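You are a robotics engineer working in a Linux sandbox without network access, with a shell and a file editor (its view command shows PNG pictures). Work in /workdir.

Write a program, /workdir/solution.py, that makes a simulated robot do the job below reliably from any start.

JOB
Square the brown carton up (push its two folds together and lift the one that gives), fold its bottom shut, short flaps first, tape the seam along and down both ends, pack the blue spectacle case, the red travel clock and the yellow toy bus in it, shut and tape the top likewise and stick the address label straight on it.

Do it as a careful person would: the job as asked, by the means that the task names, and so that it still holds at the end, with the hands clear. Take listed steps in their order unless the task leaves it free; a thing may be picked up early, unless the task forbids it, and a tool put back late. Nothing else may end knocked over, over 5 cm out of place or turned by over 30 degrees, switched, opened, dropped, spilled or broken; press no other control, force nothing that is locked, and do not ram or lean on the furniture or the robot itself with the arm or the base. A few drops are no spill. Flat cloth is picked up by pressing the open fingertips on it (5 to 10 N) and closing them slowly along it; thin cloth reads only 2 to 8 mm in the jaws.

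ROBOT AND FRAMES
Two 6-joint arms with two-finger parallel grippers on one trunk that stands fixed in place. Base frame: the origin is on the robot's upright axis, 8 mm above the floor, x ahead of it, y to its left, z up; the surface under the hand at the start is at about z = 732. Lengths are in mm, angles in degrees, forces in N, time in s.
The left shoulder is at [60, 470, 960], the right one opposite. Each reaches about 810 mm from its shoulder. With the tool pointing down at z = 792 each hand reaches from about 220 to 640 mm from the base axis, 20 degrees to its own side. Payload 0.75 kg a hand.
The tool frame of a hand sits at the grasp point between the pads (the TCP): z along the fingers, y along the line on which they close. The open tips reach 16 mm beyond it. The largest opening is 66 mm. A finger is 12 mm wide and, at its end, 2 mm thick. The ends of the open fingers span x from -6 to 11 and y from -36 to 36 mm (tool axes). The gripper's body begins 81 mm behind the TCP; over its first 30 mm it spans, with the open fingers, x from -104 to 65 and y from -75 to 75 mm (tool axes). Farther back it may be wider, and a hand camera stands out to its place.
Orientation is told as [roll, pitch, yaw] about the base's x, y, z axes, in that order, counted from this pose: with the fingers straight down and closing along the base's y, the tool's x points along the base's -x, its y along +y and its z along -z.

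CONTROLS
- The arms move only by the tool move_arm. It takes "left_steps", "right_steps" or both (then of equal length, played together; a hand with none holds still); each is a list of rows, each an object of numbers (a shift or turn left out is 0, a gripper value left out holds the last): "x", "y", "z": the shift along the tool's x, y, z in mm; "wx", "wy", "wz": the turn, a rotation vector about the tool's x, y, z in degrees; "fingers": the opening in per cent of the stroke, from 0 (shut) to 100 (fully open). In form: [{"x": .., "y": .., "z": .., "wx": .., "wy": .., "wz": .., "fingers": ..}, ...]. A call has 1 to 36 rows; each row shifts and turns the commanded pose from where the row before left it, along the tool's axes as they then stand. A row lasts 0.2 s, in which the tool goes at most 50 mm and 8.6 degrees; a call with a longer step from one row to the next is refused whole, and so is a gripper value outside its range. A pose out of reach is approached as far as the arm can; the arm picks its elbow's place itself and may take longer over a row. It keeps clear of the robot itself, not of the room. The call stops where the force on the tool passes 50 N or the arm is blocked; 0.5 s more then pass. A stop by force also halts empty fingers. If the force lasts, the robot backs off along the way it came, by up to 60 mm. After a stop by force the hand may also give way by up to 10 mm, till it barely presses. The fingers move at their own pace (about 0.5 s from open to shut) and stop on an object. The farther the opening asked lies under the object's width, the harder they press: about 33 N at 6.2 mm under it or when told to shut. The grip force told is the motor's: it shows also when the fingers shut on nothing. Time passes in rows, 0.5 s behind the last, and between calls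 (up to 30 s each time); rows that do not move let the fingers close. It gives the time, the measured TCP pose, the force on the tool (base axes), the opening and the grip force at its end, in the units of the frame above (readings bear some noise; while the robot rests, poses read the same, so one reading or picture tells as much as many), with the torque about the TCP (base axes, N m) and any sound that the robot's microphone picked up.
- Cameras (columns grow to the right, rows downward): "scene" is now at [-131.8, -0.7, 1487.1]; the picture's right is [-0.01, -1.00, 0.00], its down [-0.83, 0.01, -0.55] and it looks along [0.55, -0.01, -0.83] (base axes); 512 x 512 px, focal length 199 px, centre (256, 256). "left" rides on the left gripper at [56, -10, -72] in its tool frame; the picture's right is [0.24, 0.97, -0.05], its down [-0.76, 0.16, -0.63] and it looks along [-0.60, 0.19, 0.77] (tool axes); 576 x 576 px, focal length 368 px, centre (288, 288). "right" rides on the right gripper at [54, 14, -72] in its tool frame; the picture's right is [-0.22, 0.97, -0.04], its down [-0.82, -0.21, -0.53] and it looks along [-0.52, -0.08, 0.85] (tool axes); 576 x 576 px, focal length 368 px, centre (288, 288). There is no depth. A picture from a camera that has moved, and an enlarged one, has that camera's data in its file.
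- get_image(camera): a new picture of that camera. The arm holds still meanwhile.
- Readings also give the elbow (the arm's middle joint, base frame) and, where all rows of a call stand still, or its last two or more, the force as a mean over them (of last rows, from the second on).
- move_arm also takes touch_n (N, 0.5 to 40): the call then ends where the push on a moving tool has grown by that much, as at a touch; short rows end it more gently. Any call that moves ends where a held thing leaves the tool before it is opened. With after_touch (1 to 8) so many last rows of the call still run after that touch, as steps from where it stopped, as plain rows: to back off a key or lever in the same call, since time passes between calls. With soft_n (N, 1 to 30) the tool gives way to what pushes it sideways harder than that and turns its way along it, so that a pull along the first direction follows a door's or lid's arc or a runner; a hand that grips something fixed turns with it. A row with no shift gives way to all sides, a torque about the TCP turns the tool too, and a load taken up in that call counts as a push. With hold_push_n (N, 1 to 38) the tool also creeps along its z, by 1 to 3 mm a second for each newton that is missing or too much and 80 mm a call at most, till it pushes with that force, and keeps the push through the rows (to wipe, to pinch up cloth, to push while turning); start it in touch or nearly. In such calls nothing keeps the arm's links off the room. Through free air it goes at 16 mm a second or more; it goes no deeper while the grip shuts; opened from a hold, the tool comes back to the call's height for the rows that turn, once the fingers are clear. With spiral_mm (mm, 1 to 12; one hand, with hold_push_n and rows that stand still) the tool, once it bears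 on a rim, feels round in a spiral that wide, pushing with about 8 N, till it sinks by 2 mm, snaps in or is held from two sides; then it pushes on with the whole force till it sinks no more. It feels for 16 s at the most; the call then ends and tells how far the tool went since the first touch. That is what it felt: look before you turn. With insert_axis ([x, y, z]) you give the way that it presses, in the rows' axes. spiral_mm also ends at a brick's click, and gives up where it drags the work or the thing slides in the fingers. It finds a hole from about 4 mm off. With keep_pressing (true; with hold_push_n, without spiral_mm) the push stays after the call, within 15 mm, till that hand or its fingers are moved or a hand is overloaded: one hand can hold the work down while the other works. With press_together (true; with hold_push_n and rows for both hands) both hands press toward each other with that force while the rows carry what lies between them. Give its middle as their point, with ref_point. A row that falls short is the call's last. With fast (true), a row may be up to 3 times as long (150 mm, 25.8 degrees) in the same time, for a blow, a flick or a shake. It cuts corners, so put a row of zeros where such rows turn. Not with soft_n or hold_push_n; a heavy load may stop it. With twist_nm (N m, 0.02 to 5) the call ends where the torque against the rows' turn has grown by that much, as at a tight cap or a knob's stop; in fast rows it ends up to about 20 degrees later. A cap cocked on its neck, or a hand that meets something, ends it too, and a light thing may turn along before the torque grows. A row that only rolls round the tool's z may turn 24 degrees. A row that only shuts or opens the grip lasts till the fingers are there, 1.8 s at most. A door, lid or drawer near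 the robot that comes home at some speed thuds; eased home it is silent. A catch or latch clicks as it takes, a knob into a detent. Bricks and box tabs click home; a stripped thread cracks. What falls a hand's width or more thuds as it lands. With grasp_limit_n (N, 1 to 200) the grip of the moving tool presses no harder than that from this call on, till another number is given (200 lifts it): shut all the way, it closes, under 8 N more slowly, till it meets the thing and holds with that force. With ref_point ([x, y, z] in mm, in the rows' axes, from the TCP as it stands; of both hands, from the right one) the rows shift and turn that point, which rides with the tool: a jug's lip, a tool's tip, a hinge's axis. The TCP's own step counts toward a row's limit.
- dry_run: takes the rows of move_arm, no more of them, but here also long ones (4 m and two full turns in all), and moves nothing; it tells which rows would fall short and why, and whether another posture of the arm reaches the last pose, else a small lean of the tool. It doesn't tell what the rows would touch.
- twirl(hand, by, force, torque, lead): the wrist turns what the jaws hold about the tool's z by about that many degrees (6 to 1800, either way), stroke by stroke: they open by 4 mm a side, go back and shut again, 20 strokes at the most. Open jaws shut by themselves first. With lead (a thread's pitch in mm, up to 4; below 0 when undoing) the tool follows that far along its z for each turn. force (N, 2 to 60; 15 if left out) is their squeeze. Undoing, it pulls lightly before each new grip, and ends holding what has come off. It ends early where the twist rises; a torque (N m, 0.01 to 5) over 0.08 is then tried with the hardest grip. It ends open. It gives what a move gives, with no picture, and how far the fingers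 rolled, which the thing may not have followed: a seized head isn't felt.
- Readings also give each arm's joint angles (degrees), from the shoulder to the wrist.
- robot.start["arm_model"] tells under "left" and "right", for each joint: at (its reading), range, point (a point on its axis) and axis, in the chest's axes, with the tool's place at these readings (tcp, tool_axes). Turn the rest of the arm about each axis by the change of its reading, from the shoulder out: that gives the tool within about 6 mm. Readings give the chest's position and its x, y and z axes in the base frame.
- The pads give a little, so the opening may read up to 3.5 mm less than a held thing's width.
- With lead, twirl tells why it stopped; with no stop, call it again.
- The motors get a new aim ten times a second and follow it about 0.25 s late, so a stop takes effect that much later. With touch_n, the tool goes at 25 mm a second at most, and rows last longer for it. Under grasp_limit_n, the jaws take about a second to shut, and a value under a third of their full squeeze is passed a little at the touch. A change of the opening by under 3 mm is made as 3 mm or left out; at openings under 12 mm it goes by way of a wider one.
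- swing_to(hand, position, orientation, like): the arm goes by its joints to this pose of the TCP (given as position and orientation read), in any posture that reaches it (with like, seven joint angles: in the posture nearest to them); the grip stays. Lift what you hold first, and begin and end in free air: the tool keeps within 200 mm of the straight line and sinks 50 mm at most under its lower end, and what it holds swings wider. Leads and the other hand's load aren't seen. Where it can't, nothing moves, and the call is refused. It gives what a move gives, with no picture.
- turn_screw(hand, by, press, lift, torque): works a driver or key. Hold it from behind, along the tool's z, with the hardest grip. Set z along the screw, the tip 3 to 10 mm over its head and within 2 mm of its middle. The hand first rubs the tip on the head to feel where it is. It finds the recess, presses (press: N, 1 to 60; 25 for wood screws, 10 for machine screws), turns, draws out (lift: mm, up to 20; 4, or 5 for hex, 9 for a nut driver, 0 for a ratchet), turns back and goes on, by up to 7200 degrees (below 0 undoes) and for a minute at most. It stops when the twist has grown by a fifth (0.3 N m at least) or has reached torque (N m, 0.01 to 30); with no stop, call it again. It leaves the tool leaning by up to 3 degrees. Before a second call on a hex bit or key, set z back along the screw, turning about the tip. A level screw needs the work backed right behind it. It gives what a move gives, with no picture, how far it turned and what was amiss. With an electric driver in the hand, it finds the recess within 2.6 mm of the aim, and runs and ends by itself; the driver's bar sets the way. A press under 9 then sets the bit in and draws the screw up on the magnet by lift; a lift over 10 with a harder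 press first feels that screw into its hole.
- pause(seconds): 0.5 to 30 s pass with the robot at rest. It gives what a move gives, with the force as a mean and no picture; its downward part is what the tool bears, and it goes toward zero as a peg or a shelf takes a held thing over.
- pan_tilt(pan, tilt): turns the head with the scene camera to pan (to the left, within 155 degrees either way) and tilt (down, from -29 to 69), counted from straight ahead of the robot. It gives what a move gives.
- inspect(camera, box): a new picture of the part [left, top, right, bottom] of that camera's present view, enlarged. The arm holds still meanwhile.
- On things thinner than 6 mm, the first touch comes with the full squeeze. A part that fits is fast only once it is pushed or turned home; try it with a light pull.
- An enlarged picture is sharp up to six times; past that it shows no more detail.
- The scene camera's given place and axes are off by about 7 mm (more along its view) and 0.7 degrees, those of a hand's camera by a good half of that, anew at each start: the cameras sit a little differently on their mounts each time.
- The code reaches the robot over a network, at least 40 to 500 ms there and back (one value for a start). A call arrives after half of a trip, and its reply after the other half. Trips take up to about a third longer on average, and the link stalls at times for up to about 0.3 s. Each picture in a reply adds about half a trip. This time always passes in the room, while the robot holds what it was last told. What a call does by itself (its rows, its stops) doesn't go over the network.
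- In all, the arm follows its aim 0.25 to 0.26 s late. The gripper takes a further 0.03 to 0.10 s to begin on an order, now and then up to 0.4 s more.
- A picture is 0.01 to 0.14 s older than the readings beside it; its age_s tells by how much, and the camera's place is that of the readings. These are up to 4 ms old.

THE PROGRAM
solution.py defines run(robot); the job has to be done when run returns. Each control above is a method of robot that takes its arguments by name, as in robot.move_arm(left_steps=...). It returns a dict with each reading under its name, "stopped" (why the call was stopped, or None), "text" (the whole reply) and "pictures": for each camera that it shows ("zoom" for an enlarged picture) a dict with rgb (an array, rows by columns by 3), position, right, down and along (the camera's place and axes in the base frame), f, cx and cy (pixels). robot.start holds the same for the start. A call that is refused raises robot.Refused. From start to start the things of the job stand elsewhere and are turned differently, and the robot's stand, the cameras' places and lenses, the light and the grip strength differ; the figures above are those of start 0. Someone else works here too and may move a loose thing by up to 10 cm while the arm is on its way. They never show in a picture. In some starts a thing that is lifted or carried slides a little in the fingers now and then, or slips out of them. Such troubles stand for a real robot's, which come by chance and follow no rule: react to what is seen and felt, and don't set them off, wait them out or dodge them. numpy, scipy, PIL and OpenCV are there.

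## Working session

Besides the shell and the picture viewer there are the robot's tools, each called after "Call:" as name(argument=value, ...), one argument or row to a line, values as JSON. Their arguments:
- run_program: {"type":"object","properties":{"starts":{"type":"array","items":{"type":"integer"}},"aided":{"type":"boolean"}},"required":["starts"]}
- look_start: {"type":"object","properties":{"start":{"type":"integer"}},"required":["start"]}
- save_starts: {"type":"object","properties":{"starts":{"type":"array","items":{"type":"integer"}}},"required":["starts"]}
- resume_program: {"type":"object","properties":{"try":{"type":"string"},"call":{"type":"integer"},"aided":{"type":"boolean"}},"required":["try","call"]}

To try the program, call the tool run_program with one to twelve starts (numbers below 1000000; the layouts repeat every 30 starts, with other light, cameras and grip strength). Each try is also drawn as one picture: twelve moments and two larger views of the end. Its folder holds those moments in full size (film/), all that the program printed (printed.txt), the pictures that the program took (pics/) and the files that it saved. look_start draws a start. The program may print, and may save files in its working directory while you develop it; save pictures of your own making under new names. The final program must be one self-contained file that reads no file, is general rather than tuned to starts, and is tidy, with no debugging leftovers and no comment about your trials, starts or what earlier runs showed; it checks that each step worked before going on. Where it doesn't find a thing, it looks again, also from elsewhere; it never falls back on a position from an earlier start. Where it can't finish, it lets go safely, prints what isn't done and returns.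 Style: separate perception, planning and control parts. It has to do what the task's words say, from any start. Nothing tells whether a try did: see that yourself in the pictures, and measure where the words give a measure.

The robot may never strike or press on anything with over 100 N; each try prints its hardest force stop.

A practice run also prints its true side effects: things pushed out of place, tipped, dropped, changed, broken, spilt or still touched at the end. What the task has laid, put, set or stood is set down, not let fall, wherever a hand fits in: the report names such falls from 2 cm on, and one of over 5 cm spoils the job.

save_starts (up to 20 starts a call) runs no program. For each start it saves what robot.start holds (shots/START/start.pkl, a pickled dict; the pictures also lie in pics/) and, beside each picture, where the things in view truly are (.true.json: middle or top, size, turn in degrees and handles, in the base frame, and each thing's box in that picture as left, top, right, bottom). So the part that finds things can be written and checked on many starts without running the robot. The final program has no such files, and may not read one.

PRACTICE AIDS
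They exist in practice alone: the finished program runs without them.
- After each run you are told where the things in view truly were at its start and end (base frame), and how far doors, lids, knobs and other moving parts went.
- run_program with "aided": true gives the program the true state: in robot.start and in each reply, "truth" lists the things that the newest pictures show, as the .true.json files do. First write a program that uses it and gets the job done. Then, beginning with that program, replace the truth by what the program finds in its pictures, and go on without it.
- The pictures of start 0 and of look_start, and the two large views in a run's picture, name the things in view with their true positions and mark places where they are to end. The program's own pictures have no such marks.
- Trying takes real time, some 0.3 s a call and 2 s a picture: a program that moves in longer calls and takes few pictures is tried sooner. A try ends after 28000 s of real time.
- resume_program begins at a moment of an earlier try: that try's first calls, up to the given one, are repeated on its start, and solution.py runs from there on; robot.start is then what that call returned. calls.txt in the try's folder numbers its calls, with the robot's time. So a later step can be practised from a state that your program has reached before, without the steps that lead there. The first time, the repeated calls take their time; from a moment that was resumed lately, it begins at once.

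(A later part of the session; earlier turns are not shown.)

```bash
cd /workdir/dev && cat > ../src/r_job.py <<'E'
class Taping(Folding):
    """Taping the seam with the gun in the right hand, while the left holds the carton."""

    def take_gun(self):
        """Pick the gun up; gives the tool's pose in the gun's frame, as far as it can be foreseen."""
        for _ in range(6):
            planned = self.find(GUN)
            grasp = plan_gun_grasp(self.scene, planned, (30, 20, 10, 0)).option
            if not grasp:
                raise Trouble('the tape gun is out of reach')
            self.travel('right', (planned.pose @ grasp).shifted(70 * UP), 54)
            gun = self.find(GUN)
            if not self.unmoved(gun.pose, planned.pose):
                continue
            self.rig.move(step=8, right=planned.pose @ grasp)
            self.rig.grip(right=0)
            grasp = gun_grasp(42)
            self.take('right', GUN, gun_load(grasp))
            self.shift({'right': 150 * UP}, step=20)
            if self.holds('right', 24):
                return grasp
            self.release('right', GUN, 54)
        raise Trouble('the tape gun cannot be picked up')

    def sight_gun(self, grasp):
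        """Hold the gun upright beside the carton and see how it sits in the jaws."""
        arm = self.arms['right']
        for _ in range(3):
            self.travel('right', BESIDE_RIGHT_END.goal(self.scene.carton, grasp).pose)
            gun = self.from_elsewhere(lambda: self.scene.look_at_gun(arm.pose @ grasp.inverse()))
            if not gun:
                raise Trouble('the tape gun is not to be seen in the hand')
            before, grasp = grasp, gun.inverse() @ arm.pose
            arm.load = gun_load(grasp)
            if before.gap(grasp)[1] < 8:
                break
        return grasp

    def hold_down(self, planner):
        """Press on the long flaps with the left hand till they lie flat."""
        way = planner(self.scene.carton, self.scene.boxes()).option
        if not way:
            raise Trouble('the carton is out of reach')
        above, down = way
        self.travel('left', above.pose, above.width)
        for more in (0, 5, 10):
            self.rig.move(step=8, rest=1, left=down._replace(push=down.push - more * UP))
            if self.arms['left'].shortfall[2] > -2.5:
                break
        return self.arms['left'].shortfall[2] > -5


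E
echo "Job = Taping" > ../src/y_main.py
python3 - <<'E'
from sub import *
sub('j_','UP_RIGHT_END = ','BESIDE_RIGHT_END = Track(END + 40, 10, 90, 6)\nUP_RIGHT_END = ')
sub('q_',"                    self.scene.view(carton.middle, 270)\n","")
sub('q_',"{'left': 24, 'right': 24}","{'left': 20, 'right': 20}")
E
cat > x1.py <<'E'
def x_gun(j):
    j.grasp=j.sight_gun(j.take_gun())
def x_hold(j):
    log(j.hold_down(plan_seam_hold))
    c=j.scene.carton; j.scene.look_at_carton(c._replace(flaps=np.full(4,90.)),shear=0); j.scene.carton=c._replace(flaps=np.full(4,90.))
def where(j):
    c=j.scene.carton; a=j.arms['right']; return f0(c.rim.local((a.pose@j.grasp.inverse()).at(ROLLER))), f0(a.force@c.rim.R)
def fine(j,tracks,force,n):
    c=j.scene.carton
    for a,b,k in zip(tracks,tracks[1:],n):
        for v in np.linspace(a,b,k+1)[1:]:
            t=Track(*v); j.rig.heard.clear(); _move(j.rig,step=8,turn=3,right=t.goal(c,j.grasp,force)); log(f0(t),*where(j),j.rig.heard)
def see(j):
    a=j.arms['right']; g=j.scene.look_at_gun(a.pose@j.grasp.inverse())
    if g: log('  roller',f0(j.scene.carton.rim.local(g.at(ROLLER))))
def x_tape1(j):
    c=j.scene.carton; t=UP_RIGHT_END[0]
    j.rig.move(step=12,right=[t.goal(c,j.grasp,off=25),t.goal(c,j.grasp,off=5)])
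    for f in (2,4,6):
        fine(j,[t,t],f,[1])
    see(j)
    fine(j,UP_RIGHT_END+FIRST_HALF,6,[6,1,1,3]); see(j)
def x_tape2(j):
    c=j.scene.carton
    j.shift({'left':30*UP},step=10); log(j.hold_down(plan_side_hold)); see(j)
    fine(j,FIRST_HALF+SECOND_HALF,6,[4]); see(j)
    fine(j,SECOND_HALF+DOWN_LEFT_END,6,[1,1,6]); see(j)
    t=DOWN_LEFT_END[-1]
    j.rig.move(step=8,right=t.goal(c,j.grasp,off=15))
    for z in (-20,10,40,70): j.rig.move(step=8,right=t._replace(z=z).goal(c,j.grasp,off=20))
    j.shift({'left':30*UP},step=10); j.travel('right',BESIDE_RIGHT_END.goal(c,j.grasp).pose); j.park('left'); j.scene.look_at_carton(c)
E
cat >> stubs.py <<'E'
sc.look_at_gun=lambda g:g
E
python3 - <<'E'
s=open('sim.py').read()
s=s.replace("try: getattr(job,n)();","try: (getattr(job,n) if hasattr(job,n) else lambda:getattr(lib,n)(job))();").replace("def make(st):","lib._move=Rig.move\nfor a in sys.argv[3:]:\n    if a.endswith('.py'): exec(open(a).read(),vars(lib))\ndef make(st):")
open('sim.py','w').write(s)
E
export OMP_NUM_THREADS=1; python3 sim.py square_up,stand_up,fold_short_flaps,fold_long_flaps,x_gun,x_hold,x_tape1,x_tape2 23,29 x1.py; cd ..; python3 build.py x_gun,x_hold,x_tape1,x_tape2 '052*' fold_long_flaps dev/x1.py
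```

```text
23 3s sim288 [400, -125, -40]   
29 2s sim262 [400, -125, -40]   
/workdir/runs/052_start29 ['#114']
```

Call:
resume_program(
  try="052_start29",
  call=114,
  aided=true,
)

```text
start 29: the program ran to its end; ended at 322 s after 22 calls; force stops 0; side effects: none; picture: runs/053_start29/film.png
truly, at the start (base frame, mm): brown carton middle [493.0, -97.0, 750.0], turned -91.0 degrees; blue spectacle case middle [300.0, 330.0, 767.0], turned -109.0 degrees; brown carton inside top [448.0, -97.0, 821.0], turned -91.0 degrees; red travel clock middle [663.0, 160.0, 760.0], turned -93.0 degrees; yellow toy bus middle [334.0, 182.0, 767.0], turned -160.0 degrees; address label middle [498.0, 134.0, 823.0], turned -90.0 degrees; brown carton front bottom flap middle [407.0, -96.0, 750.0], turned to 0.0 degrees (shut 90.0, open 0.0); brown carton left bottom flap middle [411.0, -61.0, 756.0], turned to 0.0 degrees (shut 90.0, open 0.0); brown carton back bottom flap middle [405.0, -236.0, 758.0], turned to 0.0 degrees (shut 90.0, open 0.0); label feeder middle [523.0, 134.0, 785.0], turned -90.0 degrees; brown carton left wall middle [493.0, -62.0, 756.0], turned to 2.0 degrees (shut 90.0, open 0.0); brown carton back wall middle [491.0, -237.0, 758.0], turned to 178.0 degrees (shut 90.0, open 0.0); brown carton left top flap middle [576.0, -63.0, 756.0], turned to 0.0 degrees (shut 90.0, open 0.0); brown carton front top flap middle [579.0, -98.0, 750.0], turned to 0.0 degrees (shut 90.0, open 0.0); brown carton back top flap middle [578.0, -238.0, 758.0], turned to 0.0 degrees (shut 90.0, open 0.0); red tape gun middle [515.0, -452.0, 777.0], turned 31.0 degrees
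truly, at the end (base frame, mm): brown carton middle [348.0, -168.0, 869.0], turned -36.0 degrees; blue spectacle case middle [300.0, 330.0, 767.0], turned -109.0 degrees; red travel clock middle [663.0, 160.0, 760.0], turned -93.0 degrees; yellow toy bus middle [334.0, 182.0, 767.0], turned -160.0 degrees; address label middle [498.0, 134.0, 823.0], turned -90.0 degrees; brown carton right bottom flap middle [450.0, -152.0, 917.0], turned to 88.0 degrees (shut 90.0, open 0.0); brown carton right wall middle [479.0, -174.0, 869.0], turned to 88.2 degrees (shut 90.0, open 0.0); brown carton back bottom flap middle [421.0, -75.0, 945.0], turned to 46.7 degrees (shut 90.0, open 0.0); brown carton front bottom flap middle [364.0, -147.0, 945.0], turned to 46.7 degrees (shut 90.0, open 0.0); brown carton back wall middle [436.0, -54.0, 869.0], turned to 91.8 degrees (shut 90.0, open 0.0); brown carton left bottom flap middle [334.0, -70.0, 917.0], turned to 88.0 degrees (shut 90.0, open 0.0); brown carton right top flap middle [479.0, -174.0, 787.0], turned to -0.0 degrees (shut 90.0, open 0.0); parcel leaflet middle [817.0, -116.0, 881.0], turned -85.0 degrees; brown carton back top flap middle [436.0, -54.0, 783.0], turned to -0.2 degrees (shut 90.0, open 0.0); brown carton left wall middle [306.0, -48.0, 869.0], turned to 88.2 degrees (shut 90.0, open 0.0); brown carton front top flap middle [349.0, -167.0, 783.0], turned to 1.0 degrees (shut 90.0, open 0.0)
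truly, parts that move: brown carton front bottom flap turns from 90 (shut) to 0 (open) degrees: 0 at the start, 0 to 90.3 on the way, 46.7 at the end; brown carton left bottom flap turns from 90 (shut) to 0 (open) degrees: 0 at the start, 0 to 151.9 on the way, 88 at the end; brown carton back bottom flap turns from 90 (shut) to 0 (open) degrees: 0 at the start, -1.9 to 90.3 on the way, 46.7 at the end; brown carton left wall turns from 90 (shut) to 0 (open) degrees: 2 at the start, 2 to 89.4 on the way, 88.2 at the end; brown carton back wall turns from 90 (shut) to 0 (open) degrees: 178 at the start, 90.6 to 178 on the way, 91.8 at the end; brown carton left top flap turns from 90 (shut) to 0 (open) degrees: 0 at the start, 0 to 0 on the way, -0 at the end; brown carton front top flap turns from 90 (shut) to 0 (open) degrees: 0 at the start, 0 to 1.2 on the way, 1 at the end; brown carton back top flap turns from 90 (shut) to 0 (open) degrees: 0 at the start, -0.2 to 1.3 on the way, -0.2 at the end
FAILED x_gun #136 Trouble('the tape gun is not to be seen in the hand')
```

```bash
cd /workdir && bash dev/l.sh '053*' | grep -v "!! move_arm  \['heard: rip'\]"; head -3 runs/052*/calls.txt; tail -1 runs/052*/calls.txt
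```

```text
## 053_start29
#115 t=283 view look_for<<lambda> fbf=47 [348,-168,869] -36 90
#117 t=290 view look_for<<lambda> bbf=47 bw=92 fbf=47 lbf=88 rbf=88 rw=88 [348,-168,869] -36 90
#118 take_gun R [494,-484,764] sf[1,0,0] F[0,0,1] w54
#119 take_gun R [494,-484,763] sf[0,0,1] F[1,-1,4] w22
#120 shift R [497,-482,915] sf[-3,-1,-1] F[0,0,-6] w22
#121 !! move_arm stopped in row 9 (right hand): the held thing left the tool; the commanded pose is now the measured one ['heard: thud']
#122 travel R [572,-225,1121] sf[1,-2,-23] F[3,1,1] w0
#124 t=308 view look_at_gun<<lambda> bbf=47 bw=92 fbf=47 lbf=88 lw=88 rbf=88 rw=88 [348,-168,869] -36 90
gun [0,0.4,1,-0.3,-46,-0.5] 0.08 (0.05090900833297573,772.2727294276169)
#125 t=308 view look_at_gun<<lambda> bbf=47 bw=92 fbf=47 lbf=88 lw=88 rbf=88 rw=88 [348,-168,869] -36 90
gun [0,0.1,0,-0.3,-46,0.7] 0.08 (0.04860679402049086,778.7658738589766)
#129 t=313 view look_at_gun<<lambda> bbf=47 bw=92 fbf=47 lbf=88 lw=88 rbf=88 rw=88 [348,-168,869] -36 90
gun [-1,1,5.6,-0.4,-34.8,0] 0.08 (-0.02914385452148282,805.8674131880064)
#133 t=317 view look_at_gun<<lambda> bbf=47 bw=92 fbf=47 lbf=88 lw=88 rbf=88 rw=88 [348,-168,869] -36 90
gun [-3.8,0.1,-3,0,-48,-0.2] 0.09 (-0.018316213528111178,782.2737986874761)
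  File "solution.py",line 2144,in run
  File "solution.py",line 2144,in <lambda>
  File "solution.py",line 2149,in x_gun
  File "solution.py",line 2047,in sight_gun
<run_path>.Trouble: the tape gun is not to be seen in the hand

1 1.9 s swing_to
2 4.3 s swing_to
3 6.0 s pan_tilt
114 282.7 s inspect
```

```bash
cd /workdir/dev; ls ../runs/053_start29/film; python3 - <<'E'
from lib import *
fs=sorted(glob.glob('/workdir/runs/053_start29/film/*.png')); print(Image.open(fs[0]).size)
ims=[np.array(Image.open(f))[...,:3] for f in fs[3:8]]+[np.array(Image.open(glob.glob('/workdir/runs/053_start29/p124*.png')[0]))]
montage([cv2.resize(i,(560,420)) for i in ims],3)
E
```

```text
00_214s.png
01_231s.png
02_244s.png
03_257s.png
04_271s.png
05_290s.png
06_290s.png
07_307s.png
08_313s.png
09_318s.png
10_322s.png
11_322s.png
(640, 400)
```

View /workdir/tmp/m.png

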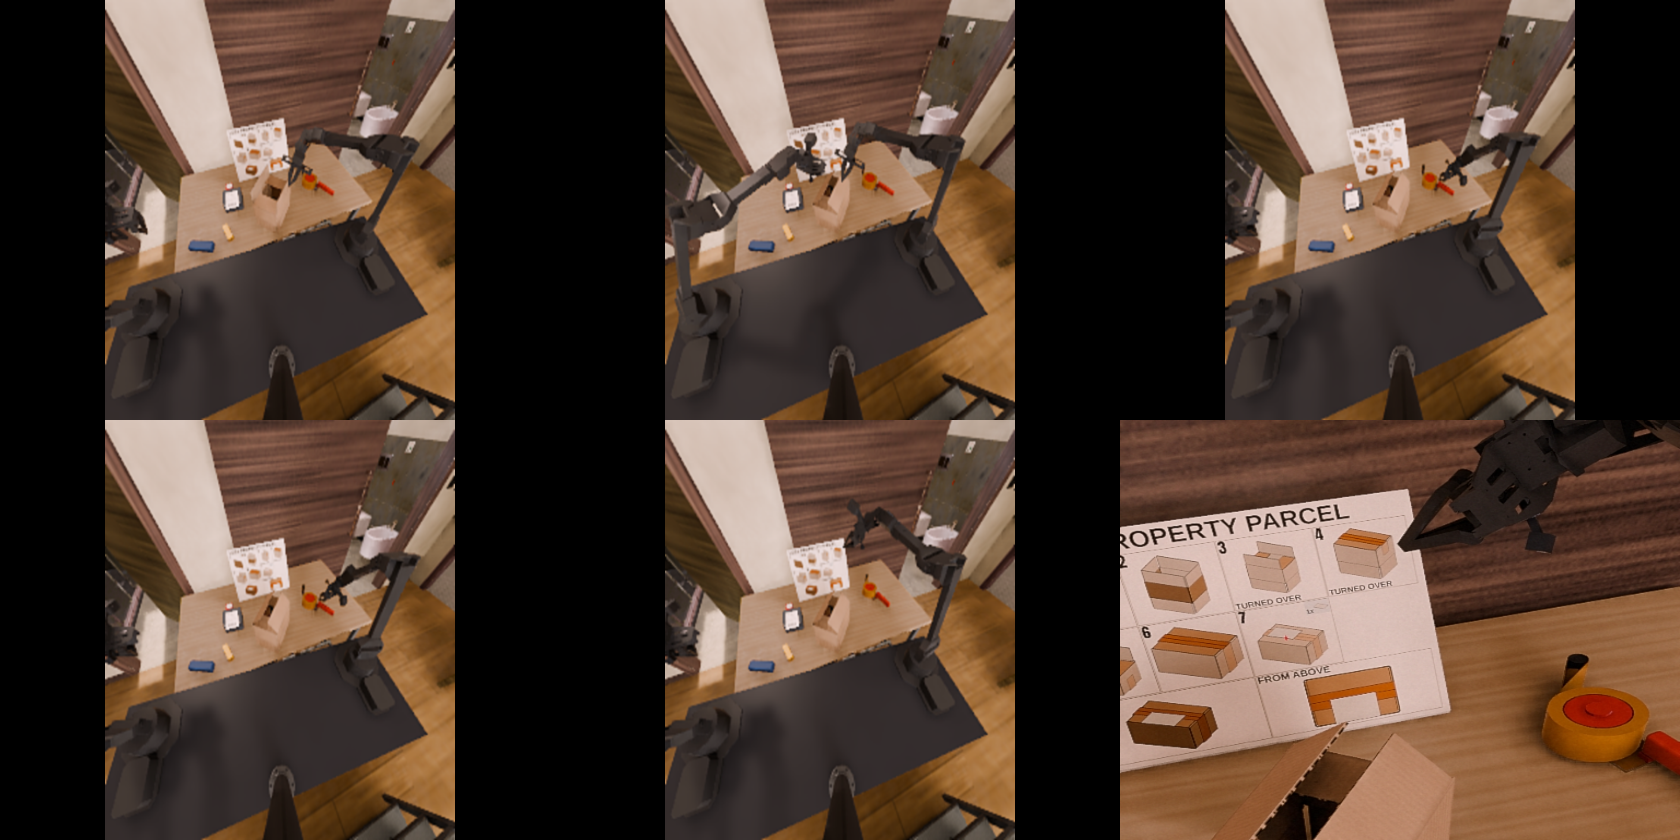

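```bash
cd /workdir/dev && python3 - <<'E'
from sub import *
sub('a_','''    """A step of the job cannot be carried on."""
''','''    """A step of the job cannot be carried on."""


class Mishap(Trouble):
    """Something has been moved, missed or lost from the fingers, and the step can begin anew."""
''')
sub('n_','class Worker:','''def persistent(step):
    """Make a step begin anew after a mishap, a few times over."""
    @functools.wraps(step)
    def attempts(*arguments, **options):
        for _ in range(6):
            try:
                return step(*arguments, **options)
            except Mishap as mishap:
                print(f'Trying again, since {mishap}.')
        return step(*arguments, **options)
    return attempts


class Worker:''')
sub('n_','''            if arrived and (arm.sure''','''            self.check_hold(side)
            if arrived and (arm.sure''')
between('n_','    def unmoved(','    def survey(','''    def check_unmoved(self, seen, planned):
        """Make sure that the last look left both a thing and the hands where they were expected."""
        moved, turned = seen.gap(planned)
        if moved > 10 or turned > 8 or self.stood_back:
            raise Mishap('a thing is not where it was')

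''')
between('n_','    def take(self','    def clear_site(','''    def grasp(self, side, what, load, width):
        """Shut the jaws on a thing of about some width."""
        self.rig.grip(**{side: 0})
        self.held[side] = what, width
        self.scene.taken.add(what)
        self.check_hold(side)
        self.arms[side].load = load

    def check_hold(self, side):
        if side in self.held:
            width = self.held[side][1]
            if not 0.7 * width - 1.5 < self.arms[side].width < 1.15 * width + 2:
                self.release(side, WIDEST)
                raise Mishap(f'the {side} hand has missed or lost what it was to hold')

    def release(self, side, width):
        self.arms[side].load = NO_LOAD
        self.scene.taken.discard(self.held.pop(side)[0])
        self.rig.move(rest=1, **{side: Goal()})
        self.rig.grip(**{side: width})

    def pick_up(self, thing, grasp):
        """Take an item in the left hand."""
        self.travel('left', (thing.pose @ grasp).shifted(60 * UP), WIDEST)
        seen = self.find(thing.kind)
        self.check_unmoved(seen.pose, thing.pose)
        pose = seen.pose @ grasp
        self.rig.move(step=8, left=[pose.shifted(40 * UP), pose])
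        if self.arms['left'].shortfall[2] < -6:
            self.withdraw('left', 80)
            raise Mishap(f'a finger came down on the {thing.kind.name}')
        self.grasp('left', thing.kind, Load.held_by(pose, [seen.box], ITEM_WEIGHT), seen.size[1])
        self.shift({'left': 50 * UP}, step=12)
        self.check_hold('left')

    def pull_nearer(self, thing):
        shift = 70 * unit((self.arms['left'].shoulder - thing.middle) * (1, 1, 0))
        top = thing.pose.shifted(thing.size * UP)
        plan = plan_drag('left', top, top.shifted(shift), self.scene.boxes(but=[thing.kind]))
        if not plan:
            raise Trouble(f'the {thing.kind.name} is out of reach')
        self.drag({'left': plan.option})
        self.scene.things[thing.kind] = thing._replace(pose=thing.pose.shifted(shift))

    @persistent
    def put_aside(self, kind):
        """Bring an item to a free place on the left, within easy reach."""
        thing = self.find(kind)
        plan = plan_aside(self.scene, thing)
        if not plan:
            self.pull_nearer(thing)
            raise Mishap(f'the {kind.name} had to be pulled nearer')
        grasp, place = plan.option
        self.pick_up(thing, grasp)
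        self.travel('left', (place @ grasp).shifted(30 * UP))
        self.set_down('left', place @ grasp, 9)
        self.release('left', WIDEST)
        self.scene.things[kind] = thing._replace(pose=place)
        self.withdraw('left', 60)
        self.find(kind)

''')
sub('n_',"        self.stood_back = False\n","        self.held, self.stood_back = {}, False\n")
between('p_','    def square_up(',None,'''    @persistent
    def square_up(self):
        planned = self.make_room()
        grips = plan_opening(planned, self.scene.boxes()).option
        self.travel_both({side: grip.pose(planned, 12, 35) for side, grip in grips.items()}, WIDEST)
        carton = self.find_carton(planned, shear=0)
        self.check_unmoved(carton.base, planned.base)
        if not self.open_folds(grips, carton):
            raise Mishap('the folds do not give')
        if self.find_carton(self.overbend(grips, carton), shear=20).corner < 70:
            raise Mishap('the carton does not stay square')


''')
between('q_','    def stand_up(','    def fold_short_flaps(','''    @persistent
    def stand_up(self):
        """Lift the tube by a bottom flap and stand it on its head."""
        scene, carton = self.scene, self.look_over(self.scene.carton)
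        if not carton.lying:
            return
        site = self.clear_site([carton._replace(base=base, lying=False) for base in sites(scene.table)],
                               functools.partial(closing_slacks, scene))
        plan = plan_lift_by_flap(carton, site.base, scene.boxes())
        if not plan:
            raise Trouble('the opened carton is out of reach')
        near, grasp, lifted, above, down = plan.option
        self.travel('right', near, 50)
        self.check_unmoved(self.find_carton(carton).tube, carton.tube)
        self.rig.move(step=10, right=grasp)
        self.grasp('right', Carton, Load.held_by(down, [site.box], CARTON_WEIGHT), BOARD)
        self.rig.move(step=15, right=lifted)
        self.check_hold('right')
        self.travel('right', above)
        self.set_down('right', down, 21)
        self.release('right', 40)
        self.withdraw('right', 60)
        self.look_over(site, shear=20, bend=15)

    @persistent
    def bend_flaps(self, planner, rests, pinches=None):
        """Carry out a stroke of both hands, whose last two goals lead away again.

        `rests` tells at what angles it should leave which flaps."""
        carton = self.scene.carton
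        ways = planner(carton, self.scene.boxes()).option
        if not ways:
            raise Trouble('the flaps are out of reach')
        self.travel_both({side: way[0].pose for side, way in ways.items()}, 0)
        self.check_unmoved(self.find_carton(carton, shear=0).base, carton.base)
        if self.rig.move(step=9, rest=2, **{side: way[:-2] for side, way in ways.items()}) and pinches:
            self.rig.grip(**pinches)
            self.rig.grip(left=WIDEST, right=WIDEST)
        self.rig.move(step=12, **{side: way[-2:] for side, way in ways.items()})
        flaps = vec(*[rests.get(k, angle) for k, angle in enumerate(carton.flaps)])
        return self.look_over(carton._replace(flaps=flaps, corner=88.0), bend=45)

''')
between('r_','    def take_gun(','    def sight_gun(','''    @persistent
    def take_gun(self):
        """Pick the gun up; gives the tool's pose in the gun's frame."""
        self.park('right')
        gun = self.find(GUN)
        grasp = plan_gun_grasp(self.scene, gun, (30, 20, 10, 0)).option
        if not grasp:
            raise Trouble('the tape gun is out of reach')
        self.travel('right', (gun.pose @ grasp).shifted(70 * UP), 54)
        self.check_unmoved(self.find(GUN).pose, gun.pose)
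        self.rig.move(step=8, right=gun.pose @ grasp)
        self.grasp('right', GUN, gun_load(gun_grasp(42)), 26)
        self.shift({'right': 150 * UP}, step=20)
        self.check_hold('right')
        self.scene.look_at_gun(self.arms['right'].pose @ gun_grasp(42).inverse())
        return self.sight_gun(gun_grasp(42))

''')
sub('z_',"def log(*a): print(*a,file=LOG)","_print=print\ndef log(*a): _print(*a,file=LOG)\ndef print(*a): log('PRINT',*a); _print(*a)")
sub('z_',"if f.f_code.co_name=='grip': f=f.f_back","if f.f_code.co_name in ('grip','shift'): f=f.f_back")
E
echo 'job.check_hold=lambda *a:True
sc.look_at_gun=lambda g:g' > stubs.py
export OMP_NUM_THREADS=1; python3 sim.py square_up,stand_up,fold_short_flaps,fold_long_flaps,x_gun,x_hold,x_tape1,x_tape2 23,29 x1.py; cd ..; python3 build.py x_gun,x_hold,x_tape1,x_tape2 '052*' fold_long_flaps dev/x1.py
```

```text
23 3s sim296 [400, -125, -40]   
29 3s sim268 [400, -125, -40]   
/workdir/runs/052_start29 ['#114']
```

Call:
resume_program(
  try="052_start29",
  call=114,
  aided=true,
)

```text
start 29: the program ran to its end; ended at 407 s after 62 calls; force stops 0; side effects: wj gun is still touched; picture: runs/054_start29/film.png
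truly, at the start (base frame, mm): brown carton middle [493.0, -97.0, 750.0], turned -91.0 degrees; blue spectacle case middle [300.0, 330.0, 767.0], turned -109.0 degrees; brown carton inside top [448.0, -97.0, 821.0], turned -91.0 degrees; red travel clock middle [663.0, 160.0, 760.0], turned -93.0 degrees; yellow toy bus middle [334.0, 182.0, 767.0], turned -160.0 degrees; address label middle [498.0, 134.0, 823.0], turned -90.0 degrees; brown carton front bottom flap middle [407.0, -96.0, 750.0], turned to 0.0 degrees (shut 90.0, open 0.0); brown carton left bottom flap middle [411.0, -61.0, 756.0], turned to 0.0 degrees (shut 90.0, open 0.0); brown carton back bottom flap middle [405.0, -236.0, 758.0], turned to 0.0 degrees (shut 90.0, open 0.0); label feeder middle [523.0, 134.0, 785.0], turned -90.0 degrees; brown carton left wall middle [493.0, -62.0, 756.0], turned to 2.0 degrees (shut 90.0, open 0.0); brown carton back wall middle [491.0, -237.0, 758.0], turned to 178.0 degrees (shut 90.0, open 0.0); brown carton left top flap middle [576.0, -63.0, 756.0], turned to 0.0 degrees (shut 90.0, open 0.0); brown carton front top flap middle [579.0, -98.0, 750.0], turned to 0.0 degrees (shut 90.0, open 0.0); brown carton back top flap middle [578.0, -238.0, 758.0], turned to 0.0 degrees (shut 90.0, open 0.0); red tape gun middle [515.0, -452.0, 777.0], turned 31.0 degrees
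truly, at the end (base frame, mm): brown carton middle [286.0, 41.0, 869.0], turned -88.0 degrees; blue spectacle case middle [300.0, 330.0, 767.0], turned -109.0 degrees; brown carton inside top [358.0, 44.0, 914.0], turned -88.0 degrees; red travel clock middle [663.0, 160.0, 760.0], turned -93.0 degrees; yellow toy bus middle [332.0, 192.0, 767.0], turned -178.0 degrees; address label middle [498.0, 134.0, 823.0], turned -90.0 degrees; red tape gun middle [565.0, -250.0, 1065.0], turned -141.0 degrees; brown carton right bottom flap middle [362.0, -31.0, 916.0], turned to 90.0 degrees (shut 90.0, open 0.0); brown carton right wall middle [362.0, -67.0, 869.0], turned to 87.2 degrees (shut 90.0, open 0.0); brown carton left wall middle [354.0, 147.0, 869.0], turned to 87.2 degrees (shut 90.0, open 0.0); brown carton left bottom flap middle [353.0, 111.0, 916.0], turned to 89.9 degrees (shut 90.0, open 0.0); brown carton back bottom flap middle [394.0, 38.0, 920.0], turned to 90.2 degrees (shut 90.0, open 0.0); brown carton back wall middle [430.0, 40.0, 869.0], turned to 92.8 degrees (shut 90.0, open 0.0); parcel leaflet middle [817.0, -116.0, 881.0], turned -85.0 degrees; brown carton left top flap middle [354.0, 147.0, 787.0], turned to 0.4 degrees (shut 90.0, open 0.0); brown carton front bottom flap middle [321.0, 42.0, 920.0], turned to 90.2 degrees (shut 90.0, open 0.0)
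truly, parts that move: brown carton front bottom flap turns from 90 (shut) to 0 (open) degrees: 0 at the start, 0 to 90.3 on the way, 90.2 at the end; brown carton left bottom flap turns from 90 (shut) to 0 (open) degrees: 0 at the start, 0 to 90 on the way, 89.9 at the end; brown carton back bottom flap turns from 90 (shut) to 0 (open) degrees: 0 at the start, 0 to 90.3 on the way, 90.2 at the end; brown carton left wall turns from 90 (shut) to 0 (open) degrees: 2 at the start, 2 to 92.6 on the way, 87.2 at the end; brown carton back wall turns from 90 (shut) to 0 (open) degrees: 178 at the start, 87.4 to 178 on the way, 92.8 at the end; brown carton left top flap turns from 90 (shut) to 0 (open) degrees: 0 at the start, 0 to 0.4 on the way, 0.4 at the end; brown carton front top flap turns from 90 (shut) to 0 (open) degrees: 0 at the start, 0 to 1.9 on the way, 0.9 at the end; brown carton back top flap turns from 90 (shut) to 0 (open) degrees: 0 at the start, -3.2 to 2.2 on the way, 1.4 at the end
```

```bash
cd /workdir && bash dev/l.sh '054*' | grep -v "!! move_arm  \['heard: rip'\]"
```

```text
## 054_start29
#115 t=283 view look_for<<lambda> fbf=47 [348,-168,869] -36 90
#117 t=290 view look_for<<lambda> bbf=47 bw=92 fbf=47 rbf=88 [348,-168,869] -36 90
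#118 take_gun R [495,-484,764] sf[0,-1,0] F[0,0,1] w54
#119 grasp R [495,-484,764] sf[0,-1,0] F[0,1,2] w22
#120 take_gun R [498,-484,915] sf[-3,-1,-1] F[0,0,-5] w22
#121 t=298 view look_at_gun<take_gun bbf=47 bw=92 fbf=47 lbf=88 rbf=88 [348,-168,869] -36 90
gun [0.4,-1.5,0.4,-0.8,-10.5,-0.3] 1.13 (0.5519002690303519,845.1834492440585)
#123 t=307 view look_at_gun<<lambda> bbf=47 bw=92 fbf=47 lbf=88 lw=88 rbf=88 rw=88 [348,-168,869] -36 90
gun [-0.4,1,0,-0.4,-11.5,-1.7] 1.06 (0.493592520481626,726.2350016528063)
#125 t=309 view look_at_gun<<lambda> bbf=47 bw=92 fbf=47 lbf=88 rbf=88 rw=88 [348,-168,869] -36 90
gun [1,-0.3,0,0,0.8,1] 1.04 (0.47353190378537785,700.0667866500219)
#127 t=311 view look_at_gun<<lambda> bbf=47 bw=92 fbf=47 lbf=88 lw=88 rbf=88 rw=88 [348,-168,869] -36 90
gun [0.2,0.9,0,-0.4,-0.3,-0.1] 1.05 (0.47928332635240717,694.1207102244375)
== x_gun done #127 t=311
#129 hold_down L [357,-86,925] sf[3,0,-3] F[-1,0,13] w64
#130 hold_down L [357,-86,924] sf[3,0,-3] F[1,-1,18] w64
#131 hold_down L [357,-85,924] sf[3,0,-3] F[2,-5,25] w64
True
#132 t=324 view bbf=90 bw=92 fbf=90 lbf=90 lw=88 rbf=90 rw=88 [349,-167,869] -36 90
  carton q=0.23 len=2170 NONE
== x_hold done #132 t=324
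#133 x_tape1 R [545,-202,1035] sf[0,-2,1] F[3,0,-4] w22
[108,-55,90,6] [120,1,-56] [5,3,-5] []
[108,-55,90,6] [118,1,-56] [6,2,-5] []
[108,-55,90,6] [116,1,-55] [5,2,-4] []
#137 t=331 view look_at_gun<see bbf=90 bw=92 fbf=90 lbf=90 lw=88 rbf=90 rw=88 [349,-167,869] -36 90
gun [-0.6,-0.8,0,0,0,0] 1.04 (0.4298211930613818,703.8546213772847)
  roller [115,1,-54]
[108,-45,90,6] [114,2,-44] [5,1,-7] ['rip']
[108,-36,90,6] [114,3,-36] [4,1,-6] ['rip']
[108,-26,90,6] [114,3,-25] [5,0,-6] []
[108,-16,90,6] [114,3,-15] [4,0,-6] ['rip']
[108,-6,90,6] [114,3,-6] [6,0,-6] []
[108,4,90,6] [104,7,11] [3,0,-4] ['rip']
[108,4,45,4] [94,5,13] [2,3,2] []
[108,4,0,2] [107,0,11] [2,3,1] []
[77,4,0,1] [110,-15,-7] [8,3,-3] ['rip']
[46,4,0,1] [90,-16,-7] [9,4,-4] []
[15,4,0,0] [69,-16,-7] [12,4,-4] []
#149 t=348 view look_at_gun<see bbf=90 bw=92 fbf=90 ftf=2 lbf=90 lw=88 rbf=90 rw=88 [345,-167,869] -36 90
gun [1.6,-1.8,-4,-0.8,-11,-1.5] 0.52 (0.1845595245849877,602.6327664712502)
  roller [61,-48,-3]
== x_tape1 done #149 t=348
#150 x_tape2 L [357,-89,953] sf[4,3,-2] F[0,-1,-2] w66
#152 hold_down L [409,-58,921] sf[1,-2,0] F[1,1,16] w0
True
#153 t=358 view look_at_gun<see bbf=90 btf=-2 bw=87 fbf=90 ftf=2 lbf=90 lw=93 rbf=90 rw=93 [270,-97,870] -33 90
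gun [6.4,0.8,2,0,0.8,-1.7] 0.99 (0.47093859454128056,564.1354321334891)
  roller [10,-10,-14]
[-16,4,0,-10] [-1,-14,-9] [4,2,-4] []
[-47,4,0,-21] [-19,-16,-3] [7,-4,-5] []
[-78,4,0,-32] [-70,-11,-2] [4,-4,-2] []
[-108,4,0,-42] [-101,-11,-2] [5,-4,-2] []
#158 t=370 view look_at_gun<see bbf=90 btf=2 bw=93 fbf=90 lbf=90 lw=87 rbf=90 [283,46,884] -86 90
gun [-0.4,0.3,0,0.3,-25.7,-0.7] 0.08 (0.06880142501947915,229.9252393205178)
[-108,4,-45,-47] [-101,-8,-1] [2,-3,-4] []
[-108,4,-90,-52] [-98,-1,8] [2,-1,-5] []
[-108,-6,-90,-52] [-94,-2,2] [0,-1,-2] []
[-108,-16,-90,-53] [-89,-1,-1] [1,-1,1] []
[-108,-26,-90,-54] [-86,1,-7] [2,-2,2] []
[-108,-36,-90,-54] [-84,2,-14] [2,-1,3] []
[-108,-45,-90,-54] [-83,2,-23] [2,-2,4] []
[-108,-55,-90,-55] [-84,5,-30] [1,-2,5] []
#167 t=382 view look_at_gun<see bbf=90 btf=2 bw=93 fbf=90 lbf=90 lw=87 rbf=90 rw=87 [283,46,884] -86 90
gun [3.6,1,3,-1.5,-18.3,3.7] 0.91 (0.35196911285881777,706.2730091166167)
  roller [-84,-58,-15]
#168 !! move_arm  ['heard: snap']
#168 x_tape2 R [192,59,989] sf[-1,-2,-1] F[0,-2,-4] w22
#169 x_tape2 R [188,61,1026] sf[-1,-1,-3] F[0,0,-5] w22
#170 x_tape2 R [188,60,1056] sf[-1,-1,-2] F[0,1,-6] w22
#171 x_tape2 R [188,60,1086] sf[-1,-1,-2] F[0,0,-6] w22
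#172 x_tape2 R [187,60,1116] sf[0,-1,-3] F[0,1,-6] w22
#173 x_tape2 L [411,-61,952] sf[-1,1,-1] F[0,-1,-1] w0
#176 t=406 view bbf=90 bw=93 fbf=90 lbf=90 lw=87 rbf=90 rw=87 [286,41,869] -88 90
  carton q=0.09 len=2511 NONE
== x_tape2 done #176 t=406
```

```bash
cd /workdir && ls && wc -l src/*.py
```

```text
build.py
dev
pics
runs
shots
solution.py
src
start0
tmp
   158 src/a_geom.py
   165 src/b_robot.py
   170 src/c_picture.py
   149 src/d_match.py
   133 src/e_things.py
   117 src/f_carton.py
   108 src/g_scene.py
   126 src/h_plan.py
   178 src/i_plan_steps.py
   175 src/j_plan_flaps.py
   165 src/m_control.py
   239 src/n_hands.py
    88 src/p_job.py
    58 src/q_job.py
    48 src/r_job.py
     1 src/y_main.py
    81 src/z_dev.py
  2159 total
```

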